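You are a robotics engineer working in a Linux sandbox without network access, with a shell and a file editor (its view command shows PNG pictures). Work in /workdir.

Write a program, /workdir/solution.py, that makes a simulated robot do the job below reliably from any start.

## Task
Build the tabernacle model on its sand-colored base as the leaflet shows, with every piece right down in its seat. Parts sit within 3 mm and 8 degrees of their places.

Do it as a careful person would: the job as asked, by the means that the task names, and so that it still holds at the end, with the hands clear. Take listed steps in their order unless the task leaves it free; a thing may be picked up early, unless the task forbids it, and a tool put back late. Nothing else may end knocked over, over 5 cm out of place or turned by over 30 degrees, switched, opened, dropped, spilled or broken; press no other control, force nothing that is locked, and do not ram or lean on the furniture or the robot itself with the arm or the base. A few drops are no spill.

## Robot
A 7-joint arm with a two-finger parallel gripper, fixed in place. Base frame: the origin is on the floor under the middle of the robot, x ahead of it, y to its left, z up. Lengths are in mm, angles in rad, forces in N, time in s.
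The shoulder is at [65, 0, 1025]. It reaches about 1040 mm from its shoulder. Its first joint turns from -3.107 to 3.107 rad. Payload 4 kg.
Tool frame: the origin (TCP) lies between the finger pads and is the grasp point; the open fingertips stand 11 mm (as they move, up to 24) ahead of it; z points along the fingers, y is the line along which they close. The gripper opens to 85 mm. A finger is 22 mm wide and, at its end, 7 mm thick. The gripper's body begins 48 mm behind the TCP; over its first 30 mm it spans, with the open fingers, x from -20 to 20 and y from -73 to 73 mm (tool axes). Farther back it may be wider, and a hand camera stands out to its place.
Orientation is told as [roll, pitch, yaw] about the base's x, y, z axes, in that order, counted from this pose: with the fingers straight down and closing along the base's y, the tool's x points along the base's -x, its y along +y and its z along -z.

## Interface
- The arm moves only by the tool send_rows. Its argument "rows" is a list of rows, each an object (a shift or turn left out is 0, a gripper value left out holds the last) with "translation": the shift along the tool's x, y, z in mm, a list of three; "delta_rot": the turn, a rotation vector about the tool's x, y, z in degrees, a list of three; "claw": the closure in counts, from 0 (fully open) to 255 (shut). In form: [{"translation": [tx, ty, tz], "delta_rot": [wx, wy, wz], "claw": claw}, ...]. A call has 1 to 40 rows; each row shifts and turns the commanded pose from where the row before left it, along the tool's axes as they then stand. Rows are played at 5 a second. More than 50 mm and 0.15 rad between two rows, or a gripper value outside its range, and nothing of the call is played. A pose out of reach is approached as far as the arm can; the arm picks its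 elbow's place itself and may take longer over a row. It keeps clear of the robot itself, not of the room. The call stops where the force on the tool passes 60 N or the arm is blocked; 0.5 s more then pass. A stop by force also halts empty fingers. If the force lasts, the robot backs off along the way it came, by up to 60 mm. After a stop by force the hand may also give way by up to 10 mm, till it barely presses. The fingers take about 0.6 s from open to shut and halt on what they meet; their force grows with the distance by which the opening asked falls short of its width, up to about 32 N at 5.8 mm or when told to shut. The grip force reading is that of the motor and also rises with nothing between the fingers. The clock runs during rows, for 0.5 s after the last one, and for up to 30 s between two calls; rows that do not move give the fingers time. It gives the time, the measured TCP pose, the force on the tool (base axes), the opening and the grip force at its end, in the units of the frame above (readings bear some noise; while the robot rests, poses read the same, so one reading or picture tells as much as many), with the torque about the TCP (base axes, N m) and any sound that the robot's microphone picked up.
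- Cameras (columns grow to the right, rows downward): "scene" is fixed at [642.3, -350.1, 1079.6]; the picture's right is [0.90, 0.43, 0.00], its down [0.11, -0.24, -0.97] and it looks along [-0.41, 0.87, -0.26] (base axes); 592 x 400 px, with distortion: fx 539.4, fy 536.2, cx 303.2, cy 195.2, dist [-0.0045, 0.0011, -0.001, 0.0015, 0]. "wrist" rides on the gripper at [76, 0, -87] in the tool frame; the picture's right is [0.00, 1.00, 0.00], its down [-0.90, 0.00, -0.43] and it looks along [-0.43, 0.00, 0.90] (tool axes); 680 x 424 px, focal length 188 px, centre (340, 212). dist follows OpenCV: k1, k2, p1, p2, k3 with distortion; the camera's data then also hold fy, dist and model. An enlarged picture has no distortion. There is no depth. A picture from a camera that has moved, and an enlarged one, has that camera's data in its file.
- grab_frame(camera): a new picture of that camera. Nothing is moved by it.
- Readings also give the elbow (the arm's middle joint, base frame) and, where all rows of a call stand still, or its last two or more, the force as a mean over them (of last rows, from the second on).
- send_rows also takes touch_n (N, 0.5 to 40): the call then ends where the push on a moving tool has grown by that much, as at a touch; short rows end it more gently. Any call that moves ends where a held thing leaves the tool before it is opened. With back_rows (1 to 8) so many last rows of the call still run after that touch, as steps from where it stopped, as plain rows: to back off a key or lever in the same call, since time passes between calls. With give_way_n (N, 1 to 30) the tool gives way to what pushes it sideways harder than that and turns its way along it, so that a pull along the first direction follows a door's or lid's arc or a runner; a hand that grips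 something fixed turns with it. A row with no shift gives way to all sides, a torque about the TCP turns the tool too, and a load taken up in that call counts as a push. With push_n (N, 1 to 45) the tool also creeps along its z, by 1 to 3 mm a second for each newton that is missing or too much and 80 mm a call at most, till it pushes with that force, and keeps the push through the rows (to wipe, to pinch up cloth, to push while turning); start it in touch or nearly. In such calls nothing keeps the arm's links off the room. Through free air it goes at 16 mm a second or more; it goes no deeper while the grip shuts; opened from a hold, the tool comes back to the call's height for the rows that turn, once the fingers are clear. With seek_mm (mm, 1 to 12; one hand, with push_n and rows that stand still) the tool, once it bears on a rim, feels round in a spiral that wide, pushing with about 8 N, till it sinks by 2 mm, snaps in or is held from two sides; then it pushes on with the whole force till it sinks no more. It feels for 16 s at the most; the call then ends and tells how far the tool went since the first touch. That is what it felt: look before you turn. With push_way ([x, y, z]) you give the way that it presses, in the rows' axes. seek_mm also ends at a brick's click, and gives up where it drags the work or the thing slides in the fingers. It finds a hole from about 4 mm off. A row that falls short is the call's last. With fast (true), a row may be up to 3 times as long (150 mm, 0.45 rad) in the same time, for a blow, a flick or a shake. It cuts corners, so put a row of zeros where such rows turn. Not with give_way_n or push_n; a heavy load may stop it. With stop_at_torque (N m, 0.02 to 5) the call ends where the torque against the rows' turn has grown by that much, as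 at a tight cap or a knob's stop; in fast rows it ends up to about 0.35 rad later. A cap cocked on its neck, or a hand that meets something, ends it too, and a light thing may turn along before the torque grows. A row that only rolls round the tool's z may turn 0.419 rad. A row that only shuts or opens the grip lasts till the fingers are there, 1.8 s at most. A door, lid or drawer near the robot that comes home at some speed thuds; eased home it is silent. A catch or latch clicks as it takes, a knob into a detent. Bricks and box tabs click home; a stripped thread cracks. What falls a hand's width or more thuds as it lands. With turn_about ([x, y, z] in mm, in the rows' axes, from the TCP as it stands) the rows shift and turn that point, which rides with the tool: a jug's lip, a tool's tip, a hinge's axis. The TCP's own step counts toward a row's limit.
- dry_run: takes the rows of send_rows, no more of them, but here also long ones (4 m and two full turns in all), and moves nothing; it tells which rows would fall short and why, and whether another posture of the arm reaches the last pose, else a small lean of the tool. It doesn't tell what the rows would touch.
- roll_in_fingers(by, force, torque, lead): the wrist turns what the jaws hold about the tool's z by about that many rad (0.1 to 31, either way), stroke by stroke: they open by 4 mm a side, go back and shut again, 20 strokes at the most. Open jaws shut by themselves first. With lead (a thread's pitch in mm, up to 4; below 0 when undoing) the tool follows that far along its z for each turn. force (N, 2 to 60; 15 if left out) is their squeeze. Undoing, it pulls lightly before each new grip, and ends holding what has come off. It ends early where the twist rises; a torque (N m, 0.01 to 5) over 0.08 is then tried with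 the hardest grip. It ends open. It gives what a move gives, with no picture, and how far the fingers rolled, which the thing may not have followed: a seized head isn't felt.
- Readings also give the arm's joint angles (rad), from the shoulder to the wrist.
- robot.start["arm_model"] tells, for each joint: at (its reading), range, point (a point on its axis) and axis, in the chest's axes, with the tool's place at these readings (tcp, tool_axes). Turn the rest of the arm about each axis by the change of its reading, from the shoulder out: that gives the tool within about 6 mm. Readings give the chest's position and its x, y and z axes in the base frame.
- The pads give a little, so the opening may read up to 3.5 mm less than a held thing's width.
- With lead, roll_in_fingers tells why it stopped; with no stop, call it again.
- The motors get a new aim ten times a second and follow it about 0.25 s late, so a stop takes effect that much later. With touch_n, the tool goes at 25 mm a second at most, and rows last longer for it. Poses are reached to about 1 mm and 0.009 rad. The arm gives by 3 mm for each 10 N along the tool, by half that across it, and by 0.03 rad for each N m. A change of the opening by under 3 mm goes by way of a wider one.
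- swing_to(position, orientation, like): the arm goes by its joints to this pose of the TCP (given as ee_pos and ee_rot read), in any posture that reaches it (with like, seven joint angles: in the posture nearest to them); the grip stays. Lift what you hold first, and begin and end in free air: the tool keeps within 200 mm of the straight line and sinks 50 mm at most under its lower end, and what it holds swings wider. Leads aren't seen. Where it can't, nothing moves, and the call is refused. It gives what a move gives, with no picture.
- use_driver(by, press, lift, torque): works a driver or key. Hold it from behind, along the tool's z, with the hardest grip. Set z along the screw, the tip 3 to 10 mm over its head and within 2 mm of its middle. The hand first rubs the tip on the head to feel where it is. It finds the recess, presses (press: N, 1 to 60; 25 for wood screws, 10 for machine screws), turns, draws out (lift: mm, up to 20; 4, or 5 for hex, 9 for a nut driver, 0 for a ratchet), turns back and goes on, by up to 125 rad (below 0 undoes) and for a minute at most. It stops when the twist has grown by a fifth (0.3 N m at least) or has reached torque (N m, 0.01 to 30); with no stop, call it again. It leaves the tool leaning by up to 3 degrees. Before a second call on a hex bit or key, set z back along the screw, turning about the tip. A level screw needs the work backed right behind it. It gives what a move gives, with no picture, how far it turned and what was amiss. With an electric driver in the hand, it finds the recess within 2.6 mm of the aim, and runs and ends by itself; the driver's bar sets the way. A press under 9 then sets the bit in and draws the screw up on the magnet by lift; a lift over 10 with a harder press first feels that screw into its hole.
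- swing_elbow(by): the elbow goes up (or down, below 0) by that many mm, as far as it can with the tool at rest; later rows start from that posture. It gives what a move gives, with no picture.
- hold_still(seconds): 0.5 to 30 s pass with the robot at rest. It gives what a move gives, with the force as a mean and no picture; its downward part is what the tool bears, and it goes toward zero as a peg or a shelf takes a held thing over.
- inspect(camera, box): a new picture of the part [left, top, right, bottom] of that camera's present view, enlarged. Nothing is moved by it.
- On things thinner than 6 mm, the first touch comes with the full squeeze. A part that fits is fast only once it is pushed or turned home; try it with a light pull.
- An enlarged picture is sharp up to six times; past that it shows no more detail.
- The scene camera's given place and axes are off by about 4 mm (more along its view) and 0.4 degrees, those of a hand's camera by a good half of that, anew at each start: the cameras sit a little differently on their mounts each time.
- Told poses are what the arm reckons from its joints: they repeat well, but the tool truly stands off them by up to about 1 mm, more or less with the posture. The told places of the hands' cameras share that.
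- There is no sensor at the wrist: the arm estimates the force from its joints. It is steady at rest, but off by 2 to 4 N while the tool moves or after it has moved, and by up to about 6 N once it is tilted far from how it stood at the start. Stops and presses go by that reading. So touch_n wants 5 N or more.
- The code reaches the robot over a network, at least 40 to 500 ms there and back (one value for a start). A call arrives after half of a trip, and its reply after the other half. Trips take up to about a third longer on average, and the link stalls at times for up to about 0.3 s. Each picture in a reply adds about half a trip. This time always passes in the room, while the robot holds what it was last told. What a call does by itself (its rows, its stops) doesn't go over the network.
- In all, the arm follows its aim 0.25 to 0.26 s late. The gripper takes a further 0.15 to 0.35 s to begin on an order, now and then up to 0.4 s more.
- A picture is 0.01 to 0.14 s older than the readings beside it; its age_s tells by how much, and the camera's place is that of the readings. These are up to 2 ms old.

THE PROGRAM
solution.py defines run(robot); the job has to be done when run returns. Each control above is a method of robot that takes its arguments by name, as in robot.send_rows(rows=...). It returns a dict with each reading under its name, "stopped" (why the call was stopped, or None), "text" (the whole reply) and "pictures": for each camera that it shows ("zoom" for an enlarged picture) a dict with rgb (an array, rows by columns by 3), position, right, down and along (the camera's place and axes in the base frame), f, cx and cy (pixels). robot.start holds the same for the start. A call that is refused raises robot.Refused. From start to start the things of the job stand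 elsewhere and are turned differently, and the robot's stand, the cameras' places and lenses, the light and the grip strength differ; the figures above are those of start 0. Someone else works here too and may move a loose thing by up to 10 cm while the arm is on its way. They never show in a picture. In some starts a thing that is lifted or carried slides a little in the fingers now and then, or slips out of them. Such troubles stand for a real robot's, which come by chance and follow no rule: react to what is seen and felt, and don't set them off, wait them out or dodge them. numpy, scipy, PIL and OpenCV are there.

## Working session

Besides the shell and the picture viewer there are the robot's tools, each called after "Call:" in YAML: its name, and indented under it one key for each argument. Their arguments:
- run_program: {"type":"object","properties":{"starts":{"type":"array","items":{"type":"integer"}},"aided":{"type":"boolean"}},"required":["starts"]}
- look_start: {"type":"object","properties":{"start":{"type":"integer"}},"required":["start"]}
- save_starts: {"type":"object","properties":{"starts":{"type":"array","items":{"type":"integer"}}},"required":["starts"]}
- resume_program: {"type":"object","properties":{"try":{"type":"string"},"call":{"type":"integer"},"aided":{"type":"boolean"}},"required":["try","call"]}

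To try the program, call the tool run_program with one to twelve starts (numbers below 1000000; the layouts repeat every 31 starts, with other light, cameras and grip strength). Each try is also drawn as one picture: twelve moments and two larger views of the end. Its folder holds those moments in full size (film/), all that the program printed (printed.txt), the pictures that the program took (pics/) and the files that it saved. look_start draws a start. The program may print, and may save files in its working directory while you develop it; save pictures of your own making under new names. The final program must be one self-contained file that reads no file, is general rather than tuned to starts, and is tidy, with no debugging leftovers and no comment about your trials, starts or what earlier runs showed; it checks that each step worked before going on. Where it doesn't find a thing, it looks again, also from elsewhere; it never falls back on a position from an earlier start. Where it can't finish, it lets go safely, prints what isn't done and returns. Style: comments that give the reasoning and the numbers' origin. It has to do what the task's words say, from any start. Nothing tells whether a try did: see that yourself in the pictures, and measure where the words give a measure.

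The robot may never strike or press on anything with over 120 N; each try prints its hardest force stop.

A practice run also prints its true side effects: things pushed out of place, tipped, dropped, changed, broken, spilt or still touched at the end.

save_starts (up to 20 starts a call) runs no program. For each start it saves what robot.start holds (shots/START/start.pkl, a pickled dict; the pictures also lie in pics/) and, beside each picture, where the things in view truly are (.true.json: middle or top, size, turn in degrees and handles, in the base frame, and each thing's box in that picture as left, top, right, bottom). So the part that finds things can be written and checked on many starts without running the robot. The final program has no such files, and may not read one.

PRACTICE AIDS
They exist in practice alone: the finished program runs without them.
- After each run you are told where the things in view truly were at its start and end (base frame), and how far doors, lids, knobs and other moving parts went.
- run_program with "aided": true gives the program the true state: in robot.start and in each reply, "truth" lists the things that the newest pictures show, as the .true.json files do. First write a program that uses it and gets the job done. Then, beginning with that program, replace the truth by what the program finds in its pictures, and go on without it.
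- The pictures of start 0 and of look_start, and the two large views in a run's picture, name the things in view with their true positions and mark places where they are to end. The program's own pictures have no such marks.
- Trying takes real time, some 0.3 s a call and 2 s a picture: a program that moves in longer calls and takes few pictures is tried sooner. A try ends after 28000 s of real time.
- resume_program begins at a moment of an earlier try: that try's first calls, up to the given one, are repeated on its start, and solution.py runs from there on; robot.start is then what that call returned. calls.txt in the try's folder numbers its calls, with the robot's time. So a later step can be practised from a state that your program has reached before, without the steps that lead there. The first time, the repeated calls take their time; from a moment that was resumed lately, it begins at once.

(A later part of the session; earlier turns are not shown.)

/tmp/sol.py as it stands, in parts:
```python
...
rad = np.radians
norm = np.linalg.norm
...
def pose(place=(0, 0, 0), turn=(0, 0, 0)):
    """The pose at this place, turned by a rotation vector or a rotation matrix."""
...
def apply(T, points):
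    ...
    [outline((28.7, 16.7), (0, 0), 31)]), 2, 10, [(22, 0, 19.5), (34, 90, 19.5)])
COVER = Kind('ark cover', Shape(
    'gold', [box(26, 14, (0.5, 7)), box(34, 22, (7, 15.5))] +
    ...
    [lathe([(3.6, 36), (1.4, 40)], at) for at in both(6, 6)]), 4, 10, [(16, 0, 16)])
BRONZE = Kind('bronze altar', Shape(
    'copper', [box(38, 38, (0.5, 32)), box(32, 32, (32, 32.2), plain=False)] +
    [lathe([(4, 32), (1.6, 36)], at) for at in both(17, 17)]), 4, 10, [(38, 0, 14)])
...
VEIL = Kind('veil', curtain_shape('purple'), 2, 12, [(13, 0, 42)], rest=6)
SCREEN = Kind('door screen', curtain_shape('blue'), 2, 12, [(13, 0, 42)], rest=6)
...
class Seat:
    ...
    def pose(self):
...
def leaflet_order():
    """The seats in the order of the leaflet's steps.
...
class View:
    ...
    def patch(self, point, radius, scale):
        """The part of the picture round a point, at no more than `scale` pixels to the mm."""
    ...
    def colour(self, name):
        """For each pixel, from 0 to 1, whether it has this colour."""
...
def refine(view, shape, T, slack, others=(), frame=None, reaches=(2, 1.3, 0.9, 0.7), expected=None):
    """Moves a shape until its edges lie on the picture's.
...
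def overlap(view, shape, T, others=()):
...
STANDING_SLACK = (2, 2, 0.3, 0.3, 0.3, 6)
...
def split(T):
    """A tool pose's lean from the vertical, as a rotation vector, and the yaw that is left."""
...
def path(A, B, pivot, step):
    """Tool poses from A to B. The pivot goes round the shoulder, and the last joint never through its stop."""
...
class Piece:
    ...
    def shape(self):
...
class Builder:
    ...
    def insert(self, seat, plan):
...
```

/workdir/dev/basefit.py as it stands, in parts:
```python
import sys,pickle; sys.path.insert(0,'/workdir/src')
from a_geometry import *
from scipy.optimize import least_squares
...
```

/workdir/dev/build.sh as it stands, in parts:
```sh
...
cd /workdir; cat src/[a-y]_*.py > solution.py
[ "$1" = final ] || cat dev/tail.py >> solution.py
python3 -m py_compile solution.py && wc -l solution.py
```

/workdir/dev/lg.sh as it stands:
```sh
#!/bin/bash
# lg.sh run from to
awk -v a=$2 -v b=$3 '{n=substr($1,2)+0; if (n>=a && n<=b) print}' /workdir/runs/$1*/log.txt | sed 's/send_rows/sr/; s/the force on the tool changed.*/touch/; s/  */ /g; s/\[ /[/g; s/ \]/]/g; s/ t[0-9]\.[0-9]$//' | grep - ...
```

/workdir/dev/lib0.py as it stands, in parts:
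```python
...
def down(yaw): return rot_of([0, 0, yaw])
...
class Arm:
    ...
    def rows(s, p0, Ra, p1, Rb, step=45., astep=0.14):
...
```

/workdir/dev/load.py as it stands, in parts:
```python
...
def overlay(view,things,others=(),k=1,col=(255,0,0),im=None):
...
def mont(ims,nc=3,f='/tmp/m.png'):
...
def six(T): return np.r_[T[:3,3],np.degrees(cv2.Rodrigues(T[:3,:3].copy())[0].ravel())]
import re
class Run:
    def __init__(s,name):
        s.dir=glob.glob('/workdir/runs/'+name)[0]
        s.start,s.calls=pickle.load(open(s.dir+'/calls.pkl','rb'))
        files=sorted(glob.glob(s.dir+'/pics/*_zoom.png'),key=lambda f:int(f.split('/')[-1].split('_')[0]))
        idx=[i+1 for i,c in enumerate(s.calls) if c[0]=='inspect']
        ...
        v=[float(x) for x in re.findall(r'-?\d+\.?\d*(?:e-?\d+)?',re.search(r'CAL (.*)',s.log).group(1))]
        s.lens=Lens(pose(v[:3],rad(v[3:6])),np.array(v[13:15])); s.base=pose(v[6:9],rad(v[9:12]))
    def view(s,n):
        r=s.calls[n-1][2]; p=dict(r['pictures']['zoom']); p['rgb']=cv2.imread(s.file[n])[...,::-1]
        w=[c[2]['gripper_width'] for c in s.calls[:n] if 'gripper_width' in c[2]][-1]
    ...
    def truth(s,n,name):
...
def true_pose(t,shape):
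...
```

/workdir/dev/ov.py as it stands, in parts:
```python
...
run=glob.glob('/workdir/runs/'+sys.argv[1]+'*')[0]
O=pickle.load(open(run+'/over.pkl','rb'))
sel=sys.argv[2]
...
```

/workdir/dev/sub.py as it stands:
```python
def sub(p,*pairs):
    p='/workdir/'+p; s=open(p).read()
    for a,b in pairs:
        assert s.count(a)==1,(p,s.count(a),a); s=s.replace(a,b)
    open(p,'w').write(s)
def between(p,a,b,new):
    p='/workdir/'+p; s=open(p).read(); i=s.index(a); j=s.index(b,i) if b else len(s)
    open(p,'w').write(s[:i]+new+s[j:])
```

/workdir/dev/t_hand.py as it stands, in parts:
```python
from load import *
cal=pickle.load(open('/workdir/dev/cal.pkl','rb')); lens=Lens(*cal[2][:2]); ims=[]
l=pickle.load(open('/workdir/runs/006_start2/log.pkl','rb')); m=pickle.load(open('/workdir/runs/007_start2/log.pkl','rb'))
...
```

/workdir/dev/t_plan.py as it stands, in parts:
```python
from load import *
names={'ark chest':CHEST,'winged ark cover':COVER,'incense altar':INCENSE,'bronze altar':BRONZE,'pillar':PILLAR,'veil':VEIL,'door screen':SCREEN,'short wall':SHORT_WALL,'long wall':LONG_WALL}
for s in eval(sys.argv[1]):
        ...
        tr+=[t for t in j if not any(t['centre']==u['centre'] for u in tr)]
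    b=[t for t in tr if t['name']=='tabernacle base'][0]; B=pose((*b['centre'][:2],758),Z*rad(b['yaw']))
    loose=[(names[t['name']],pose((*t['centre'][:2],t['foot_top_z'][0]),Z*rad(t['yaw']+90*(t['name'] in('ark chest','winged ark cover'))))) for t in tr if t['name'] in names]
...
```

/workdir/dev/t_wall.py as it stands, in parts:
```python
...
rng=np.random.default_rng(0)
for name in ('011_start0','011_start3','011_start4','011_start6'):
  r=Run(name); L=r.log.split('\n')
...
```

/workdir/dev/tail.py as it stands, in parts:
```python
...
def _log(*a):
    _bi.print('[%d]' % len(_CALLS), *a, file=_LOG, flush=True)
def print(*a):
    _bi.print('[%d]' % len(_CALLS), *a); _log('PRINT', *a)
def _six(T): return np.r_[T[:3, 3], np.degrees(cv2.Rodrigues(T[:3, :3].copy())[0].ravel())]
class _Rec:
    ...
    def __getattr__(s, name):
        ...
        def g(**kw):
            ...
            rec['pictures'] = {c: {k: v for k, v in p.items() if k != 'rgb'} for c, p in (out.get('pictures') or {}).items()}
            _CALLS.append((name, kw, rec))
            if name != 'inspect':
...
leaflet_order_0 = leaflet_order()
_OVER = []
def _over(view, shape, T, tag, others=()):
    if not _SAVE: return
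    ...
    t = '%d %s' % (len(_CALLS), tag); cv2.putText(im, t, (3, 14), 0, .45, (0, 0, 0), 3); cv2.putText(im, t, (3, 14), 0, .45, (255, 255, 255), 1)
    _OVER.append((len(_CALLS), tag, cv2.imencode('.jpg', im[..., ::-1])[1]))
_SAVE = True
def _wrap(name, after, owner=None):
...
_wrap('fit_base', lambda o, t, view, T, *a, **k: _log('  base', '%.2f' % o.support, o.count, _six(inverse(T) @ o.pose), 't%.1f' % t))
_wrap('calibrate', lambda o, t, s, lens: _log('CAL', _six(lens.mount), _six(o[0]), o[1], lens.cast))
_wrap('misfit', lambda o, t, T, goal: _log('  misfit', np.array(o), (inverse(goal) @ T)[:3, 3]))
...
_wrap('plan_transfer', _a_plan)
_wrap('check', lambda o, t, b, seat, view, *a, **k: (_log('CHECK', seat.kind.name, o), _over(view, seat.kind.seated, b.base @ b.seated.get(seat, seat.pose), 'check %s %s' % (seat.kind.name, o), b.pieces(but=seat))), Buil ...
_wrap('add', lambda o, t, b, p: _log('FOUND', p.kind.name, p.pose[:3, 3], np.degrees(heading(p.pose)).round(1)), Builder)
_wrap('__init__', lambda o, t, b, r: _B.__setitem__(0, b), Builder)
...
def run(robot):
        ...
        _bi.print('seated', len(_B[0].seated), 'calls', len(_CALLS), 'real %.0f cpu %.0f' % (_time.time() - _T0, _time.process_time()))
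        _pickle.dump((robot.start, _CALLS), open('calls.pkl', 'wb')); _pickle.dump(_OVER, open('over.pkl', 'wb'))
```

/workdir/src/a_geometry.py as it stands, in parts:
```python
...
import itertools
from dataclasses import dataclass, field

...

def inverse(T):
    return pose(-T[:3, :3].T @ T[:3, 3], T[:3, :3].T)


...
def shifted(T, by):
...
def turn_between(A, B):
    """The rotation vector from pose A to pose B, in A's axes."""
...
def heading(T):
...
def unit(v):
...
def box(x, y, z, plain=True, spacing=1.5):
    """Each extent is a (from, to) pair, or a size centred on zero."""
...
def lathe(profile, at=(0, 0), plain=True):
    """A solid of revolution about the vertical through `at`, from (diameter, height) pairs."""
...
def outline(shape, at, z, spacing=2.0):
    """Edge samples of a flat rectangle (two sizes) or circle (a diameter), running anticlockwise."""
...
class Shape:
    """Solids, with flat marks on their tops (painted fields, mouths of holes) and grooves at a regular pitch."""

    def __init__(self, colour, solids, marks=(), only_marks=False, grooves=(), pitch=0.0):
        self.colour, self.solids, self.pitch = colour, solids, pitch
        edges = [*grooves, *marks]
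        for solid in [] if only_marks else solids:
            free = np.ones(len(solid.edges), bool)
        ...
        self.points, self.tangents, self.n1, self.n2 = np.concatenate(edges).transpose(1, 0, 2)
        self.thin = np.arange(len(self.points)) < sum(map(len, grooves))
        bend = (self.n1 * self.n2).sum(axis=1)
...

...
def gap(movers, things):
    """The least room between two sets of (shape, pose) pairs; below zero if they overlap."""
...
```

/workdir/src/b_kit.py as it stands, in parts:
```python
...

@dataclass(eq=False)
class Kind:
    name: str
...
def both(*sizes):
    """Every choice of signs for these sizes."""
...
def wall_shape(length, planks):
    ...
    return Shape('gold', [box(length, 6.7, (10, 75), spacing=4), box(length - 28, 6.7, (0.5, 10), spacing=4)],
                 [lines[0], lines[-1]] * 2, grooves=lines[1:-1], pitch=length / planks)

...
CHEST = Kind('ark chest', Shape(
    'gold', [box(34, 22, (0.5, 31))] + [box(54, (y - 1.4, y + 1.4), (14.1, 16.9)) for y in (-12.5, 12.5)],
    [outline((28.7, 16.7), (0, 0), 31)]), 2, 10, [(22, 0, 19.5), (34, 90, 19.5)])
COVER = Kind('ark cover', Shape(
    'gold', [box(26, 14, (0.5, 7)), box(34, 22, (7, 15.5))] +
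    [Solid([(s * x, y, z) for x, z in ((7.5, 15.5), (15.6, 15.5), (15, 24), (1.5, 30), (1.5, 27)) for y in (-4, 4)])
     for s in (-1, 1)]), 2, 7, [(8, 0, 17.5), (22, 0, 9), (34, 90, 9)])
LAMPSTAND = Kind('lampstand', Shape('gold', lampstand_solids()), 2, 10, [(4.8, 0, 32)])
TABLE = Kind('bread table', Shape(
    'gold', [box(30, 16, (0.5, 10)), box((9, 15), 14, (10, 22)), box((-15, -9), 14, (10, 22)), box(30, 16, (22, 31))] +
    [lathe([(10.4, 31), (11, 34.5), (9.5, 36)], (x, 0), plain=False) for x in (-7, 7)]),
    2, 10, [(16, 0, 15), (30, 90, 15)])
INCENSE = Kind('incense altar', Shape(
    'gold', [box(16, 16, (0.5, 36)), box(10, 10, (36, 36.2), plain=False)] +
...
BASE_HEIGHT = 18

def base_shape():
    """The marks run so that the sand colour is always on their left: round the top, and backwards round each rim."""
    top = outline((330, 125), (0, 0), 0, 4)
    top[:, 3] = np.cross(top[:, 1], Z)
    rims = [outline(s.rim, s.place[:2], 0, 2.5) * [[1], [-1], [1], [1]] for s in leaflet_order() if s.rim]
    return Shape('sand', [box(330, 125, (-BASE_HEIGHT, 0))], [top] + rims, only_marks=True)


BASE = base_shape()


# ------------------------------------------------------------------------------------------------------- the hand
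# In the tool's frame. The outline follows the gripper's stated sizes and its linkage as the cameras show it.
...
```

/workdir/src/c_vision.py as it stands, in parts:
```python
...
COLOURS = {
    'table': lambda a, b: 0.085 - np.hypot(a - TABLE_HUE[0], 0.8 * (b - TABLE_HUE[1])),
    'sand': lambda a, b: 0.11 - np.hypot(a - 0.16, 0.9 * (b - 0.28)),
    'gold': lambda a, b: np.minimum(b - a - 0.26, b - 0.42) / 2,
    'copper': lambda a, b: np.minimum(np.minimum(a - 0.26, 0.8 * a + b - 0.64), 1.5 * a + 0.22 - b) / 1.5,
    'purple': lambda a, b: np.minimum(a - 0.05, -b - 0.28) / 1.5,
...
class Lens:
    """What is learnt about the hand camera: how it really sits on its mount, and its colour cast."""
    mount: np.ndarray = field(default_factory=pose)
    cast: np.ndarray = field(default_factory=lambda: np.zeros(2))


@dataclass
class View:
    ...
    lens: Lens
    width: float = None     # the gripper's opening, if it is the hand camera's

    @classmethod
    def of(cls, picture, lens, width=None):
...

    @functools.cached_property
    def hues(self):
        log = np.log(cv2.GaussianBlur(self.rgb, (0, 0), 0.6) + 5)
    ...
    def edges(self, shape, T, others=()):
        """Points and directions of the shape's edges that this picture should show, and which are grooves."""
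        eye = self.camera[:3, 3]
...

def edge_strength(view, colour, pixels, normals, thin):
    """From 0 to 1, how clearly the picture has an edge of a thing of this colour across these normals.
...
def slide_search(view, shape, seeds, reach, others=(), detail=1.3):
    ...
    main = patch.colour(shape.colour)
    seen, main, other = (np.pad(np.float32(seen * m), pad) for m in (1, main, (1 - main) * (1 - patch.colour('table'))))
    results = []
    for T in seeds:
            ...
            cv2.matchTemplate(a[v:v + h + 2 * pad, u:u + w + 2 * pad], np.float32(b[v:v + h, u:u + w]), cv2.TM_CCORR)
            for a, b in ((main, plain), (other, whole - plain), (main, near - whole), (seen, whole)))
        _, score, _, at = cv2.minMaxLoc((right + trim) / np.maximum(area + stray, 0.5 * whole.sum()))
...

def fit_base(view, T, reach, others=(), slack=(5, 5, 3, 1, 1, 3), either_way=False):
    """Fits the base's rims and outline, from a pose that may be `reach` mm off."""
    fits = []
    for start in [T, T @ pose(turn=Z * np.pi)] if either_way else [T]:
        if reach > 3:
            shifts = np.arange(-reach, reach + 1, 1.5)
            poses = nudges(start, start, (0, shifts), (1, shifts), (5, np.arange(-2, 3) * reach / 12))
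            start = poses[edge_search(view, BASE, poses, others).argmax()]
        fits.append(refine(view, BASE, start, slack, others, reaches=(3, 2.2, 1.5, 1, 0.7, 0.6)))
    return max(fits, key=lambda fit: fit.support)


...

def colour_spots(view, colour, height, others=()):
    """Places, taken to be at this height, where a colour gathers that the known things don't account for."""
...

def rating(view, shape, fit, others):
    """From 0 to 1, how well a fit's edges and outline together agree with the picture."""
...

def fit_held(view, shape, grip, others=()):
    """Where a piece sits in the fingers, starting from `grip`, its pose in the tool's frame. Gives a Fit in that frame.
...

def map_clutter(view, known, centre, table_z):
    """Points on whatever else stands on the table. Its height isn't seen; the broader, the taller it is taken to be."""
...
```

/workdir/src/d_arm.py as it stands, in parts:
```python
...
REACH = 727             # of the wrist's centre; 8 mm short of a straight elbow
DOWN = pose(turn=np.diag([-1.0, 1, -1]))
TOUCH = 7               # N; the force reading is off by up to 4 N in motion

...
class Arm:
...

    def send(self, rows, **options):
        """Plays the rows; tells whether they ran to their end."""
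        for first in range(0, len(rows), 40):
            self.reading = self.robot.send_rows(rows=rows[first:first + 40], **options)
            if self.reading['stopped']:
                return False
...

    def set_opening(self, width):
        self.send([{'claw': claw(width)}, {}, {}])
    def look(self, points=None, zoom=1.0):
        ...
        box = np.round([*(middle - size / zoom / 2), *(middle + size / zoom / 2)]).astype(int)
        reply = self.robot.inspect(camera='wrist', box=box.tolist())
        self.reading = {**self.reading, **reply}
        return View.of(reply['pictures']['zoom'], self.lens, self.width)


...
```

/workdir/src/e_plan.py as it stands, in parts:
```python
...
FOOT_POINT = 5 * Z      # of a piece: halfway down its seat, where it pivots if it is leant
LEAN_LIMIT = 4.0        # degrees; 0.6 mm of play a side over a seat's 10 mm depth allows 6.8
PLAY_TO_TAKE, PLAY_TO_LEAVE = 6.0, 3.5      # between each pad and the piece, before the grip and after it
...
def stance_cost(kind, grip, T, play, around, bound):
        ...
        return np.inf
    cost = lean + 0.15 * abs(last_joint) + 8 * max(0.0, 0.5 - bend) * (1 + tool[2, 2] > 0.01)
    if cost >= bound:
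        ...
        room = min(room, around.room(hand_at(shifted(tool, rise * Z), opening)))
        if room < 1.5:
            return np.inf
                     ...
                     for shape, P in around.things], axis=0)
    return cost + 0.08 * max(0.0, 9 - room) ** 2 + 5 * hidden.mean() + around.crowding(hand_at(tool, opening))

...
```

View /tmp/m.png

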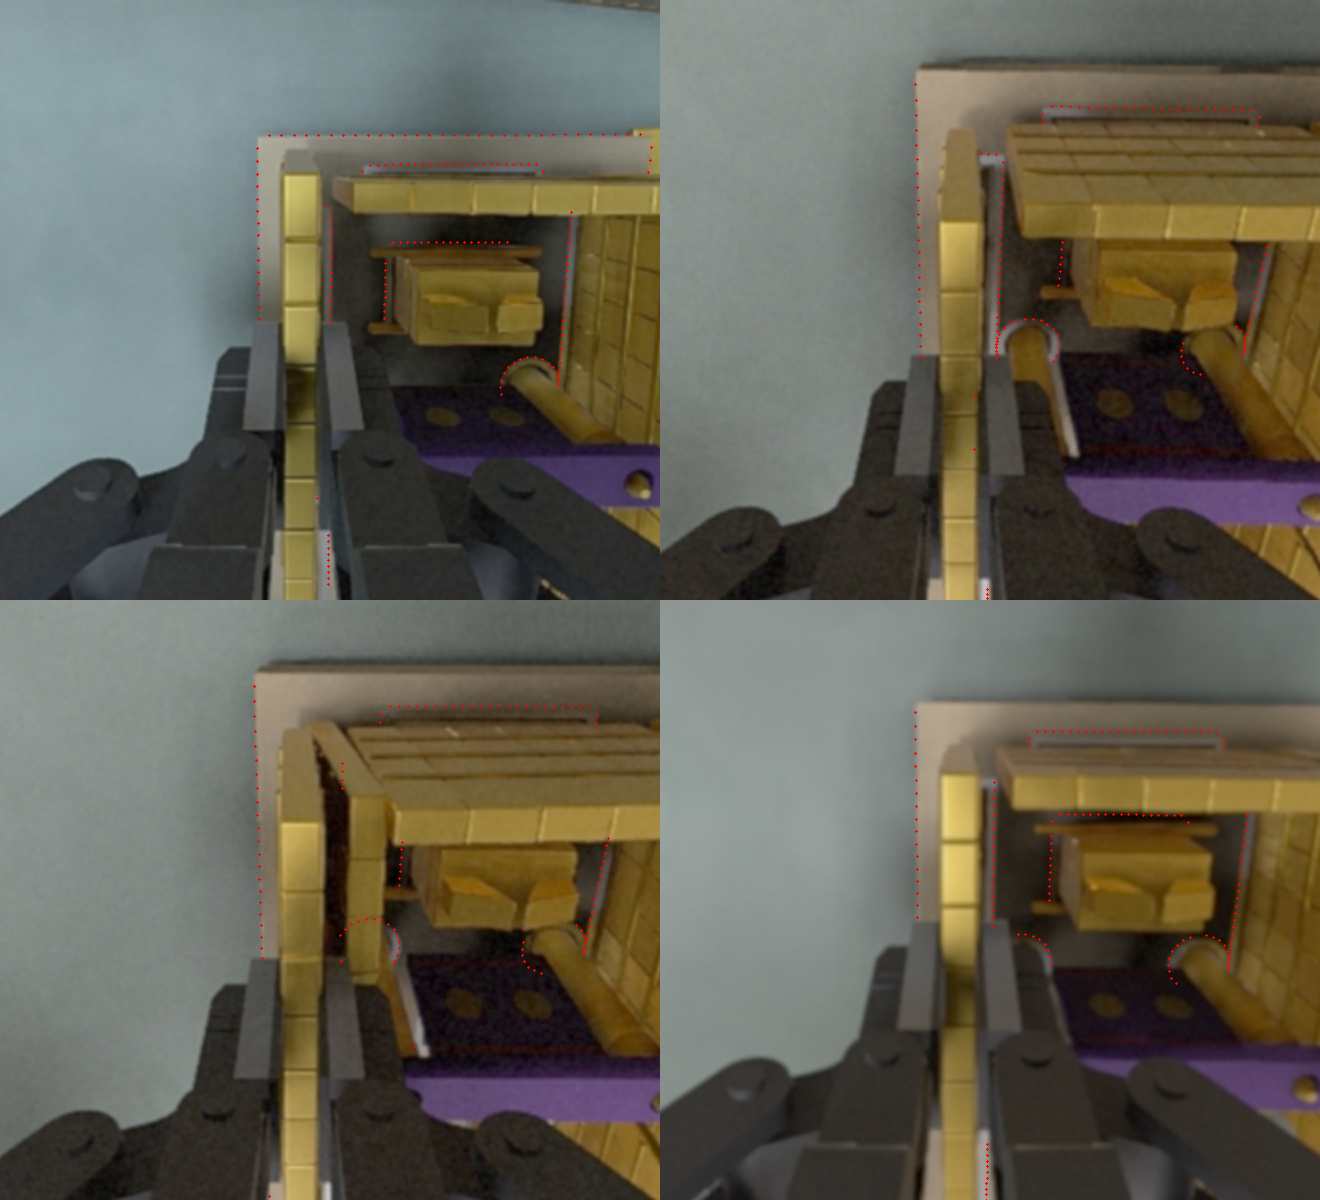

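```bash
cd /workdir/dev && cat > /tmp/t.py <<'E'
import sys; sys.path.insert(0,'/workdir/dev')
from load import *
ims=[]; S=leaflet_order()
for name,n,k,p in (('011_start3',15,SCREEN,[150.9,572.25,744.86,0,0,127.45]),('011_start3',14,VEIL,[118.07,546.22,744.81,0,0,128.55]),('011_start6',16,BRONZE,[354.04,365.75,739.84,0,0,38.96]),('011_start6',31,BRONZE,[354.49,364.84,739.98,0,0,39.09])):
    r=Run(name); v=r.view(n); T=pose(p[:3],rad(p[3:])); pv=v.patch(apply(T,k.shape.middle),60,9)
    f=refine(v,k.laid_out,T,STANDING_SLACK); print(f.support,overlap(v,k.laid_out,f.pose))
    kk=320/max(pv.rgb.shape[:2])
    ims.append(overlay(pv,[(k.laid_out,f.pose)],k=kk)); ims.append(cv2.resize(np.uint8(np.dstack([pv.colour(k.shape.colour),pv.colour('table'),pv.colour('gold')])*255),None,fx=kk,fy=kk))
v=r.view(13); print(r.truth(13,'bronze altar'))
im=v.rgb.clip(0,255).astype(np.uint8); m=np.uint8(np.dstack([v.colour('copper'),v.colour('table')*.5,v.colour('water')])*255)
mont(ims,4); A=cv2.imread('/tmp/m.png'); B=np.hstack([im,m])[:,:,::-1]; B=cv2.resize(B,(A.shape[1],int(B.shape[0]*A.shape[1]/B.shape[1]))); cv2.imwrite('/tmp/m.png',np.vstack([A,B]))
E
python /tmp/t.py
```

```text
0.5893387910451113 0.6116105183475531
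0.5556960425662028 0.7614373690335884
0.5865849183490708 0.6436213413213364
0.5724327124873446 0.6969065307954682
[{'name': 'bronze altar', 'centre': [355.0, 363.0, 758.0], 'size': [38.0, 38.0, 36.0], 'yaw': 129.0, 'tilt': 0, 'foot_top_z': [740.0, 776.0]}]
```

View /tmp/m.png

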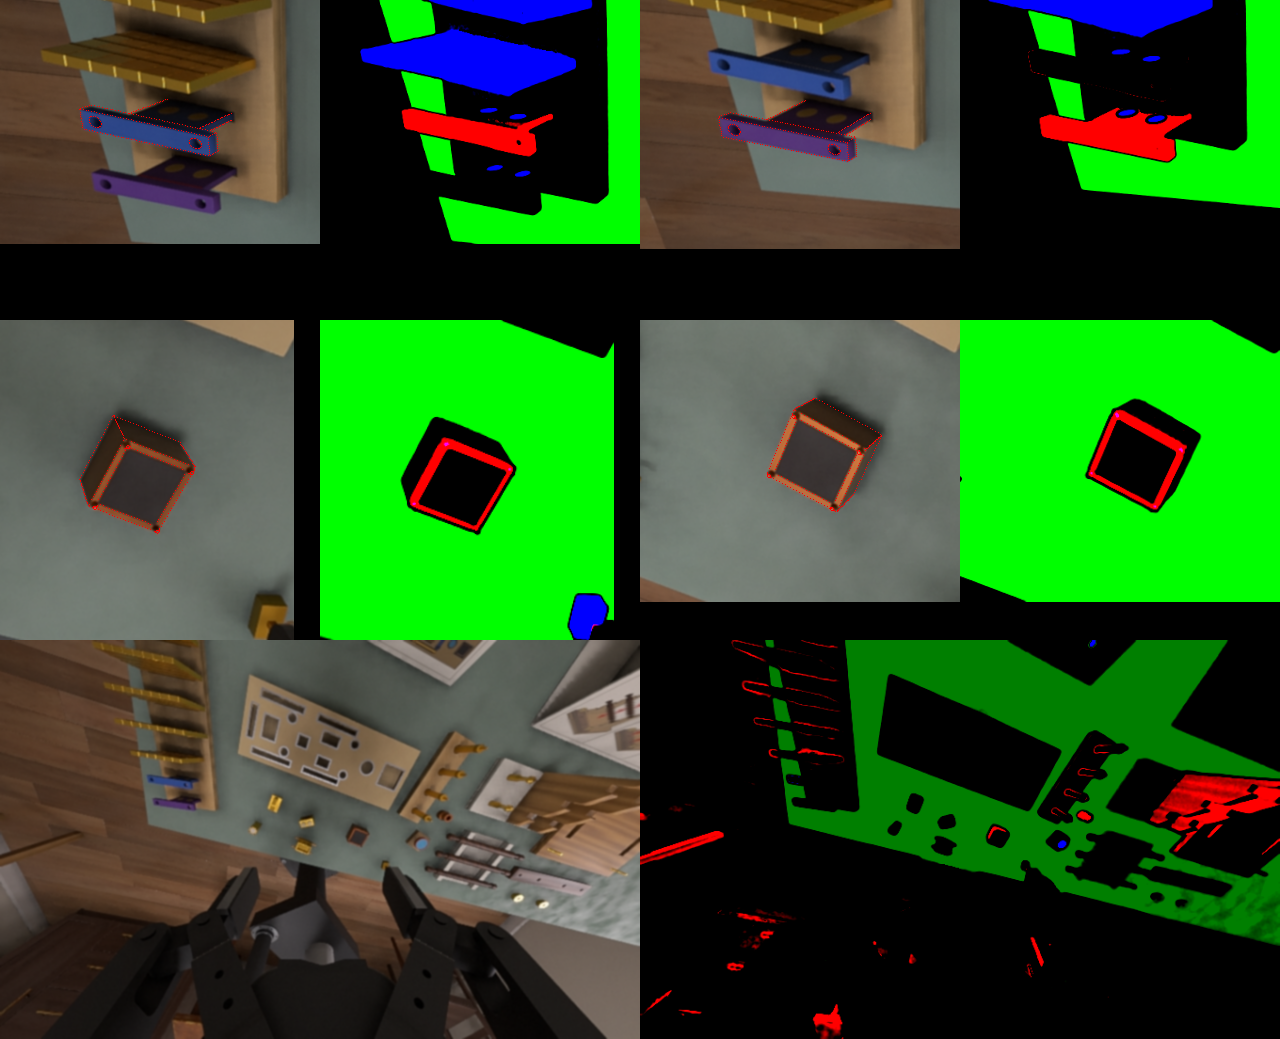

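```bash
cd /workdir/dev && dev=1; ./lg.sh 011_start4 349 392 " base 0.[6789]" | grep -a "TRUE\|CHECK\|misfit\|PLAN\|touch_n': 12\| sr 3 " | head -50; cat > endstate.py <<'E'
from load import *
S=leaflet_order()
def endstate(r):
    last={}
    T=[c[2]['truth'] for c in r.calls if c[2].get('truth')]
    b=[t for tr in T for t in tr if t['name']=='tabernacle base'][-1]
    B=pose(np.array(b['centre'])+9*Z,Z*rad(b['yaw'])); out=[]
    for s in S:
        nm=s.kind.name.replace('ark cover','winged ark cover'); c=apply(B@s.pose,Z*round(s.kind.shape.high[2]+.3)/2)
        seen=[t for tr in T for t in tr if t['name']==nm and norm(np.array(t['centre'])-c)<14]
        if seen: out.append('%s %s t%d'%(nm.split()[-1],(B[:3,:3].T@(np.array(seen[-1]['centre'])-c)).round(0).astype(int),seen[-1]['tilt']))
    return re.sub(r' +',' ','; '.join(out))
if __name__=='__main__':
  for n in sys.argv[1:]: print(n,endstate(Run(n)))
E
python endstate.py 011_start0 011_start3 011_start4 011_start6
```

```text
[352] sr 3 {} [493.2, 304.3, 830.1] F [0.1, 1.9, -0.1] w 6.8 q7 0.747 
[353] TRUE long wall [493. 298. 800.] -90.0 tilt 0
[354] TRUE long wall [592. 126. 890.] -90.0 tilt 0
[356] TRUE long wall [594. 128. 889.] -90.0 tilt 1
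[357] TRUE long wall [594. 127. 803.] -90.0 tilt 0
[358] misfit [2.96 15.79 0.48] [-0.9 2.8 15.79]
[359] TRUE long wall [591. 127. 800.] -91.0 tilt 0
[360] sr 11 {'touch_n': 12} [592.3, 133.3, 832.1] F [-1.0, -0.7, 4.0] w 6.8 q7 1.126 
[360] TRUE long wall [591. 126. 786.] -90.0 tilt 1
[361] misfit [0.16 -0.94 0.4] [0.14 -0. -0.94]
[362] sr 3 {} [592.6, 133.7, 831.3] F [-0.1, 1.3, 1.3] w 14.0 q7 1.124 
[364] misfit [0.02 0.76 0.21] [-0.03 0. 0.76]
[364] CHECK long wall True
[364] PLAN long wall cost 0.4 w6.7 tilt 0 slide 0 lean 0.0/0.0 t0.0 rt887 [537.04 296.18 745.1]
[369] sr 3 {} [535.4, 297.7, 829.0] F [-0.6, 0.8, 0.8] w 6.8 q7 0.81 
[370] TRUE long wall [535. 298. 800.] -90.0 tilt 0
[371] TRUE long wall [591. 23. 888.] 90.0 tilt 0
[373] TRUE long wall [591. 20. 888.] 89.0 tilt 0
[374] TRUE long wall [591. 19. 803.] 89.0 tilt 0
[375] misfit [3.64 15.18 0.3] [3.63 0.04 15.18]
[376] TRUE long wall [591. 23. 801.] 90.0 tilt 0
[377] sr 11 {'touch_n': 12} [592.2, 24.9, 831.2] F [-2.1, 1.6, 1.9] w 6.8 q7 -1.333 
[377] TRUE long wall [591. 24. 786.] 90.0 tilt 1
[378] misfit [0.4 -1.3 0.54] [-0.36 -0.16 -1.3]
[379] sr 3 {} [592.4, 25.1, 830.3] F [-0.5, 1.6, 2.0] w 14.0 q7 -1.333 
[381] misfit [0.14 1.07 0.6] [-0.19 0. 1.07]
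[381] CHECK long wall True
[381] PLAN long wall cost 0.8 w6.7 tilt 0 slide -7 lean 0.0/0.0 t0.1 rt940 [579.04 296.36 745.19]
[386] sr 3 {} [577.3, 304.6, 830.2] F [0.5, 1.1, 1.6] w 6.8 q7 0.857 
[387] TRUE long wall [577. 296. 800.] -90.0 tilt 0
[388] TRUE long wall [499. 125. 889.] -90.0 tilt 0
[390] TRUE long wall [496. 127. 889.] -90.0 tilt 1
[391] TRUE long wall [495. 127. 801.] -90.0 tilt 1
011_start0 chest [0 1 0] t0; cover [0 1 0] t0; altar [0 0 0] t0; pillar [0 0 0] t0; pillar [-1 1 0] t0; pillar [ 0 -1 0] t0; pillar [ 0 -1 0] t0; veil [0 1 0] t0; screen [0 0 0] t0; altar [ 0 -1 0] t0; wall [1 1 0] t0; wall [1 1 0] t0; wall [-8 1 10] t7
011_start3 chest [0 0 0] t0; cover [-1 -1 0] t0; altar [0 0 0] t0; pillar [0 0 0] t0; pillar [0 1 0] t0; pillar [ 0 -4 0] t5; pillar [0 0 0] t0; veil [0 1 0] t0; altar [0 0 0] t0; wall [0 0 0] t0; wall [0 0 0] t0; wall [ 8 -4 6] t12; wall [-2 2 10] t8
011_start4 chest [0 1 0] t0; cover [-1 2 0] t0; altar [0 1 0] t0; pillar [0 0 0] t0; pillar [0 1 0] t1; pillar [0 0 0] t0; pillar [0 0 0] t0; veil [0 1 0] t0; screen [0 0 0] t0; altar [0 0 0] t0; wall [0 1 0] t0; wall [0 3 0] t4; wall [0 1 0] t0; wall [-2 -6 10] t0
011_start6 chest [0 1 0] t0; cover [0 1 0] t0; altar [0 1 0] t0; pillar [0 1 0] t0; pillar [0 1 0] t0; pillar [0 0 0] t0; pillar [0 0 0] t0; veil [1 1 0] t0; screen [0 1 0] t0; altar [ 0 -1 0] t0; wall [0 1 0] t0; wall [1 1 0] t0; wall [1 0 0] t0; wall [0 0 0] t0
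```

```bash
cd /workdir/dev && cat > /tmp/t.py <<'E'
import sys; sys.path.insert(0,'/workdir/dev')
from load import *
for name,nm,c in (('011_start4','long wall',(592,126,786)),('011_start3','pillar',(500,469,788))):
  r=Run(name); last=None
  for i,call in enumerate(r.calls):
    for t in call[2].get('truth') or []:
        if t['name']==nm and norm(np.array(t['centre'])-c)<6:
            k=(t['centre'],t['tilt'])
            if k!=last: print(i+1,k,call[0],call[2].get('ee_pos')); last=k
E
python /tmp/t.py; ./lg.sh 011_start7 545 590 " base 0.[6789]\|TRUE" | cut -c1-120 | head -60
```

```text
360 ([591.0, 126.0, 786.0], 1) send_rows [592.3, 133.3, 832.1]
362 ([591.0, 126.0, 786.0], 0) send_rows [592.6, 133.7, 831.3]
406 ([592.0, 126.0, 786.0], 1) send_rows [495.7, 133.9, 848.0]
409 ([593.0, 126.0, 786.0], 4) send_rows [496.5, 133.5, 848.3]
208 ([502.0, 470.0, 788.0], 0) send_rows [503.0, 471.1, 815.9]
210 ([502.0, 471.0, 788.0], 0) send_rows [502.9, 471.1, 813.5]
439 ([499.0, 468.0, 788.0], 7) send_rows [313.9, 702.5, 886.1]
450 ([499.0, 468.0, 788.0], 6) send_rows [339.7, 515.2, 843.1]
452 ([499.0, 468.0, 788.0], 5) send_rows [339.5, 514.2, 876.4]
[545] misfit [0.18 -0.19 0.46] [-0.14 -0.07 -0.19]
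[545] CHECK short wall True
[545] PLAN long wall cost 4.8 w6.7 tilt 10 slide -7 lean 0.0/3.2 t0.7 rt1074 [274.69 635.51 745.98]
[546] sr 18 {} [272.2, 639.3, 886.8] F [-0.2, -0.5, 1.2] w 19.2 q7 1.166 
[547] match long wall 0.70 [273.3 635.3 745.68 0.76 -0.19 -44.45] moved [-1.39 -0.2]
[548] sr 2 {} [269.7, 636.5, 878.8] F [-0.1, -0.2, -0.5] w 19.2 q7 1.168 
[549] sr 13 {'touch_n': 9} [270.0, 637.5, 830.4] F [-1.6, 0.6, 1.5] w 19.2 q7 1.168 
[550] sr 4 {} [269.2, 637.4, 831.5] F [-3.1, -0.4, 1.3] w 19.2 q7 1.162 
[551] sr 3 {} [269.2, 637.4, 831.5] F [-2.8, -0.3, 1.2] w 7.3 q7 1.162 
[552] sr 4 {'touch_n': 20} [269.9, 637.7, 848.4] F [-1.9, -2.6, -1.9] w 6.8 q7 1.159 
[553] sr 13 {} [487.3, 598.3, 936.3] F [-2.1, -0.1, -1.8] w 6.8 q7 1.48 
[554] held long wall 0.79 234 dfoot [-9.56 -1.25 -1.11] drot [0.58 -7.34 -0.09]
[555] sr 3 {} [491.0, 601.8, 935.7] F [-0.6, -0.6, 0.4] w 6.8 q7 1.515 
[556] sr 22 {'touch_n': 9} [491.3, 604.9, 850.9] F [-2.0, -0.7, -2.0] w 6.8 q7 1.55 
[557] held long wall 0.85 143 dfoot [3.81 -0.03 2.72] drot [-0.06 3.51 0.26]
[557] misfit [7.17 14.47 5.06] [-7.03 2.87 14.47]
[558] sr 7 {} [490.8, 602.7, 849.4] F [-0.1, -1.6, -0.8] w 6.8 q7 1.515 
[559] sr 13 {'touch_n': 12} [492.3, 602.6, 841.0] F [-2.3, -3.4, 4.0] w 7.3 q7 1.525 
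[560] held long wall 0.86 235 dfoot [-6.31 -0.05 1.17] drot [0.13 -4.03 -0.35]
[560] misfit [6.68 1.71 4.58] [7. 0.52 1.71]
[561] sr 7 {} [491.8, 601.9, 848.0] F [0.2, 0.4, 1.5] w 6.8 q7 1.525 
[562] held long wall 0.85 236 dfoot [-0.09 0.05 -0.1] drot [-0.01 -0.03 0.13]
[562] misfit [7.16 8.82 5.04] [7.51 0.2 8.82]
[563] sr 5 {} [491.7, 601.6, 854.2] F [-0.8, -1.7, -1.1] w 6.8 q7 1.524 
[564] held long wall 0.86 236 dfoot [0.02 -0.04 -0.01] drot [0. -0. -0.04]
[564] misfit [7.29 14.98 5.03] [7.63 0.18 14.98]
[565] sr 8 {} [491.3, 602.7, 852.7] F [-0.8, -0.1, 0.3] w 6.8 q7 1.545 
[566] sr 14 {'touch_n': 12} [490.6, 603.0, 839.9] F [-2.3, -0.8, 3.7] w 6.8 q7 1.546 
[567] held long wall 0.85 237 dfoot [0.29 0.07 0.21] drot [-0.01 0.12 0.05]
[567] misfit [1. 0.4 2.54] [-0.89 -0.26 0.4]
[568] sr 3 {} [490.7, 602.8, 837.9] F [-0.9, -1.2, -0.5] w 22.1 q7 1.546 
[569] sr 10 {} [490.4, 603.0, 893.0] F [-0.6, -0.1, -0.4] w 22.1 q7 1.52 
[570] misfit [0.42 -0.59 0.29] [-0.39 -0.12 -0.59]
[570] CHECK long wall True
[570] PLAN long wall cost 3.5 w6.7 tilt 0 slide 0 lean 0.0/3.1 t0.6 rt1152 [303.88 665.71 746.07]
[571] sr 10 {} [303.4, 664.7, 885.8] F [-4.0, -0.9, -0.9] w 19.2 q7 1.138 
[572] match long wall 0.61 [301.41 665.1 746.07 0.05 0.21 -44.96] moved [-2.47 -0.61]
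[573] sr 2 {} [302.1, 664.6, 878.8] F [-1.4, -0.9, 1.6] w 19.2 q7 1.126 
[574] sr 13 {'touch_n': 9} [301.3, 665.2, 830.8] F [-1.6, -0.1, -1.6] w 19.2 q7 1.107 
[575] sr 3 {} [301.4, 665.2, 830.9] F [-1.7, -0.5, -1.2] w 7.3 q7 1.107 
[576] sr 4 {'touch_n': 20} [301.4, 665.2, 847.0] F [-1.1, -1.2, -0.6] w 6.8 q7 1.11 
[577] sr 32 {} [565.5, 526.8, 934.7] F [0.7, -0.8, -1.0] w 6.8 q7 -1.525 
[578] held long wall 0.68 254 dfoot [-0.08 -0.14 -0.06] drot [-0.06 0.01 0.03]
[579] sr 2 {} [568.2, 524.2, 934.6] F [-0.9, -2.3, -1.5] w 6.8 q7 -1.52 
[580] sr 23 {'touch_n': 9} [572.3, 527.2, 848.2] F [-1.2, 0.0, -0.6] w 6.8 q7 -1.517 
[581] held long wall 0.73 253 dfoot [0.14 0.1 0.07] drot [-0.08 0.14 0.19]
[581] misfit [3.67 15.69 3.71] [3.69 0.29 15.69]
[582] sr 6 {} [569.3, 529.6, 845.9] F [-2.1, -0.6, -1.4] w 6.8 q7 -1.517 
[583] sr 14 {'touch_n': 12} [570.4, 529.6, 832.6] F [-0.9, -1.0, 4.0] w 6.8 q7 -1.517 
[584] held long wall 0.73 252 dfoot [-0.05 0.34 -0.06] drot [-0.34 -0. 0.13]
[584] base 0.59 287 [-0.07 -0.19 -0.15 0.04 -0.09 -0.]
[584] misfit [0.33 0.33 2.99] [0.32 0.14 0.33]
[585] sr 3 {} [570.3, 530.8, 830.3] F [-1.4, -1.6, -0.9] w 23.9 q7 -1.518 
[586] sr 10 {} [570.1, 529.6, 885.7] F [-0.5, -0.3, -2.2] w 23.9 q7 -1.517 
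[587] misfit [0.05 8.87 0.89] [0.02 -0.07 8.87]
[587] CHECK long wall False
[587] PRINT long wall: it doesn't sit right after the release
[588] sr 3 {} [570.0, 529.6, 885.8] F [-0.5, 0.3, -1.8] w 34.1 q7 -1.517 
[589] sr 4 {} [570.0, 529.6, 885.8] F [-0.9, -0.4, -1.8] w 34.1 q7 -1.517 
[589] PLAN long wall cost 5.4 w6.7 tilt 20 slide 0 lean 0.0/3.8 t0.7 rt1199 [333.06 695.91 746.17]
```

```bash
cd /workdir/dev && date && python - <<'E'
from sub import *
import re
# ---- "thin" becomes "dark": edges that show by being darker
for f in ('a_geometry','c_vision'):
    p='/workdir/src/%s.py'%f; s=open(p).read(); s=re.sub(r'\bthin\b','dark',s); open(p,'w').write(s)
sub('src/a_geometry.py',
('''    """Solids, with flat marks on their tops (painted fields, mouths of holes) and grooves at a regular pitch."""

    def __init__(self, colour, solids, marks=(), only_marks=False, grooves=(), pitch=0.0):
        self.colour, self.solids, self.pitch = colour, solids, pitch
        edges = [*grooves, *marks]
''','''    """Solids, with marks on them (painted fields, mouths of holes) and creases, which show by their shade alone.

    pitch is given where the looks repeat along the length.
    """

    def __init__(self, colour, solids, marks=(), only_marks=False, creases=(), pitch=0.0):
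        self.colour, self.solids, self.pitch = colour, solids, pitch
        edges = [*creases, *marks]
'''),
("sum(map(len, grooves))","sum(map(len, creases))"))
sub('src/b_kit.py',("grooves=lines[1:-1]","creases=lines[1:-1]"))
between('src/b_kit.py','def base_shape','BASE = base_shape','''def base_shape():
    """The marks run so that the sand colour is always on their left: round the top, and backwards round each rim.

    Where a side of the base is in view, the top's edge is no change of colour but a crease.
    """
    top = outline((330, 125), (0, 0), 0, 4)
    top[:, 3] = np.cross(top[:, 1], Z)
    rims = [outline(s.rim, s.place[:2], 0, 2.5) * [[1], [-1], [1], [1]] for s in leaflet_order() if s.rim]
    return Shape('sand', [box(330, 125, (-BASE_HEIGHT, 0))], [top] + rims, True, creases=[top[:, [0, 1, 3, 3]]])


''')
between('src/c_vision.py','def edge_strength','@dataclass\nclass Fit','''def edge_strength(view, colour, pixels, normals, dark):
    """From 0 to 1, how clearly the picture has an edge of a thing of this colour across these normals.

    Where `dark`, the edge is a crease: the base's shaded side, or a groove in a wall.
    """
    step = sample(view.tones, pixels + normals) - sample(view.tones, pixels - normals)
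    if colour == 'sand':        # always warmer on the left; at the rims brightness says nothing, as they may glare
        size = np.maximum(np.where(dark, step[..., 0], step[..., 1] + step[..., 2]), 0)
        return size / (size + 0.12)
    size = norm(step, axis=-1)
    if dark.any():
        left, middle, right = (sample(view.tones, pixels + side * normals)[..., 0] for side in (-2.5, 0, 2.5))
        size = np.where(dark, 2 * np.maximum((left + right) / 2 - 0.3 * abs(left - right) - middle, 0), size)
    return size / (size + 0.15) * (0.15 + 0.85 * sample(view.near(colour), pixels))


''')
sub('src/c_vision.py',
("and which are grooves.","and which are creases."),
('''    """What is learnt about the hand camera: how it really sits on its mount, and its colour cast."""
''','''    """What is learnt about the hand camera: how it really sits on its mount, and how it shows the table top."""
'''),
('''    cast: np.ndarray = field(default_factory=lambda: np.zeros(2))
''','''    cast: np.ndarray = field(default_factory=lambda: np.zeros(2))
    brightness: float = 120.0
'''),
('''    width: float = None     # the gripper's opening, if it is the hand camera's
''','''    width: float = None     # the gripper's opening, if it is the hand camera's
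    masks: dict = field(default_factory=dict)
'''),
('''    @functools.cached_property
    def tones(self):''','''    def likely(self, name):
        """As colour, but anything in deep shade, where hues fail, may have it too unless it is the table."""
        shade = np.clip((0.7 - self.rgb.max(axis=2) / self.lens.brightness) / 0.15, 0, 1) * (1 - self.colour('table'))
        return np.maximum(self.colour(name), 0.6 * shade)

    def near(self, name):
        if name not in self.masks:
            self.masks[name] = grown(self.likely(name), 3)
        return self.masks[name]

    @functools.cached_property
    def tones(self):'''),
('''    seen, main, other = (np.pad(np.float32(seen * m), pad) for m in (1, main, (1 - main) * (1 - patch.colour('table'))))
''','''    masks = 1, main, patch.likely(shape.colour), (1 - main) * (1 - patch.colour('table'))
    seen, main, likely, other = (np.pad(np.float32(seen * mask), pad) for mask in masks)
'''),
("((main, plain), (other,","((likely, plain), (other,"),
('''- TABLE_HUE

''','''- TABLE_HUE
        lens.brightness = np.median(view.rgb[..., 1][table])

'''),
('''def fit_base(view, T, reach, others=(), slack=(5, 5, 3, 1, 1, 3), either_way=False):
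    """Fits the base's rims and outline, from a pose that may be `reach` mm off."""
    fits = []
    for start in [T, T @ pose(turn=Z * np.pi)] if either_way else [T]:
        if reach > 3:
            shifts = np.arange(-reach, reach + 1, 1.5)
            poses = nudges(start, start, (0, shifts), (1, shifts), (5, np.arange(-2, 3) * reach / 12))
            start = poses[edge_search(view, BASE, poses, others).argmax()]
        fits.append(refine(view, BASE, start, slack, others, reaches=(3, 2.2, 1.5, 1, 0.7, 0.6)))
    return max(fits, key=lambda fit: fit.support)
''','''def fit_base(view, T, reach, slack, riders=(), others=()):
    """Fits the base's rims and outline, from a pose that may be `reach` mm off.

    riders are the pieces on it, as (shape, pose in its frame); they and the others hide parts of it.
    """
    def hiding(place):
        return [*others, *[(shape, place @ P) for shape, P in riders]]

    if reach:
        shifts = np.arange(-reach, reach + 1, 1.5)
        poses = nudges(T, T, (0, shifts), (1, shifts), (5, np.arange(-2, 3) * reach / 12))
        T = poses[edge_search(view, BASE, poses, hiding(T)).argmax()]
    return refine(view, BASE, T, slack, hiding(T), reaches=(3, 2.2, 1.5, 1, 0.7, 0.6))
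'''))
between('src/c_vision.py','def colour_spots','def rating','''def find_spots(view, cue, height, others=()):
    """Places, taken to be at this height, of things on the table that the known things don't account for.

    The cue is a colour, or 'island' for anything of a piece's size that has bare table all round it.
    """
    scale = view.f / (view.camera[2, 3] - height)
    table = np.float32(view.colour('table'))
    unknown = 1 - grown(view.draw([*view.hand, *others]), max(1, round(3 * scale)))
    if cue == 'island':
        _, _, stats, middles = cv2.connectedComponentsWithStats(np.uint8(table < 0.5))
        pixels = middles[(stats[:, 4] > 150 * scale ** 2) & (stats[:, 4] < 7000 * scale ** 2)]
    else:
        dense = cv2.GaussianBlur(np.float32(view.colour(cue) * unknown), (0, 0), 7 * scale)
        pixels = np.argwhere((dense == grown(dense, round(14 * scale))) & (dense > 0.07))[:, ::-1]
    beside_table = cv2.GaussianBlur(table, (0, 0), 35 * scale) > 0.08      # unlike the leaflet's pictures, or the floor
    return [view.at_height(uv, height) for uv in pixels if (unknown * beside_table)[round(uv[1]), round(uv[0])]]


''')
between('src/c_vision.py','def fit_held','def map_clutter','''def simplest_fit(view, shape, expected, frame, accounts, others):
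    """The best of several accounts of where a piece is. One camera tells distance poorly, so each has to earn its freedom.

    An account is (handicap, slack as for refine, nudges to search, how many of the best of those to refine).
    """
    best, top = None, -1
    for handicap, slack, axes, tries in accounts:
        if top > 0.92 - handicap:       # no picture rates higher
            break
        poses = nudges(expected, frame, *axes)
        ends = np.array([apply(T, shape.corners[[0, -1]]).ravel() for T in poses])
        starts = [0]
        for i in np.argsort(-edge_search(view, shape, poses, others))[:60]:
            if len(starts) < tries and norm(ends[starts] - ends[i], axis=1).min() > 3:
                starts.append(i)
        for i in starts:
            fit = refine(view, shape, poses[i], slack, others, frame, (1.5, 1.2, 0.9, 0.7, 0.6, 0.6), expected)
            score = fit.support * np.sqrt(overlap(view, shape, fit.pose, others)) - handicap
            if score > top:
                best, top = fit, score
    return best


def fit_held(view, shape, grip, others=()):
    """Where a piece sits in the fingers, starting from `grip`, its pose in the tool's frame. Gives a Fit in that frame.

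    It sits as it did; or its weight has slid it down; or a knock has shifted it along the pads and turned it too.
    """
    pads = view.tool @ pose(Z * (fingertips(view.width) - 8))
    slides = (2, np.arange(-21, 7, 1.5))
    knocks = [slides, (0, np.arange(-4.5, 5, 1.5)), (4, np.arange(-15, 16, 2.5))]
    fit = simplest_fit(view, shape, view.tool @ grip, pose(pads[:3, 3], Z * heading(pads @ DOWN)),
                       [(0, (0.12, 0.3, 0.25, 0.2, 0.15, 0.3), [], 1), (0.02, (0.12, 0.3, 3, 0.2, 0.15, 0.3), [slides], 3),
                        (0.1, (0.6, 0.4, 2.5, 0.3, 2, 0.3), knocks, 6)], others)
    return Fit(inverse(view.tool) @ fit.pose, fit.support, fit.count)


def fit_seated(view, shape, goal, others=()):
    """Where a piece is that should be at its goal: right down; or down but leaning; or caught higher up and askew."""
    leans = [(3, (-6, -3, 0, 3, 6)), (4, (-6, -3, 0, 3, 6))]
    askew = [(2, np.arange(2, 15, 2)), (3, np.arange(-15, 16, 5)), (4, np.arange(-15, 16, 5))]
    return simplest_fit(view, shape, goal, goal,
                        [(0, (0.3, 0.3, 0.15, 0.5, 0.5, 1), [], 1), (0.04, (0.2, 0.2, 0.15, 3, 3, 1), leans, 3),
                         (0.12, (0.6, 0.6, 4, 5, 5, 2), askew, 6)], others)


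''')
sub('src/d_arm.py',("DOWN = pose(turn=np.diag([-1.0, 1, -1]))\n",""))
sub('src/a_geometry.py',("def inverse(T):","DOWN = pose(turn=np.diag([-1.0, 1, -1]))     # the tool at an orientation of [0, 0, 0]\n\n\ndef inverse(T):"))
sub('src/d_arm.py',
('''    def send(self, rows, **options):
        """Plays the rows; tells whether they ran to their end."""
        for first in range(0, len(rows), 40):
            self.reading = self.robot.send_rows(rows=rows[first:first + 40], **options)
''','''    def call(self, control, **arguments):
        try:
            reply = getattr(self.robot, control)(**arguments)
        except self.robot.Refused as refusal:
            raise Trouble(f'{control} was refused: {refusal}') from refusal
        self.reading = {**self.reading, **reply}

    def send(self, rows, **options):
        """Plays the rows; tells whether they ran to their end."""
        for first in range(0, len(rows), 40):
            self.call('send_rows', rows=rows[first:first + 40], **options)
'''),
('''    def set_opening(self, width):''','''    def swing(self, target):
        """Goes by the joints, which finds a way round the robot's own body where rows don't."""
        target = within_reach(target, self.pivot)
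        turn = Rotation.from_matrix((target @ DOWN)[:3, :3]).as_euler('xyz')
        self.call('swing_to', position=target[:3, 3].tolist(), orientation=turn.tolist())

    def feel_down(self):
        """Presses straight down while feeling round, as far as a seat's chamfer reaches."""
        self.send([{}] * 6, push_n=10, seek_mm=2.5, push_way=(-self.tool[2, :3]).tolist())

    def set_opening(self, width):'''),
('''        reply = self.robot.inspect(camera='wrist', box=box.tolist())
        self.reading = {**self.reading, **reply}
        return View.of(reply['pictures']['zoom'], self.lens, self.width)
''','''        self.call('inspect', camera='wrist', box=box.tolist())
        return View.of(self.reading['pictures']['zoom'], self.lens, self.width)
'''))
sub('src/e_plan.py',
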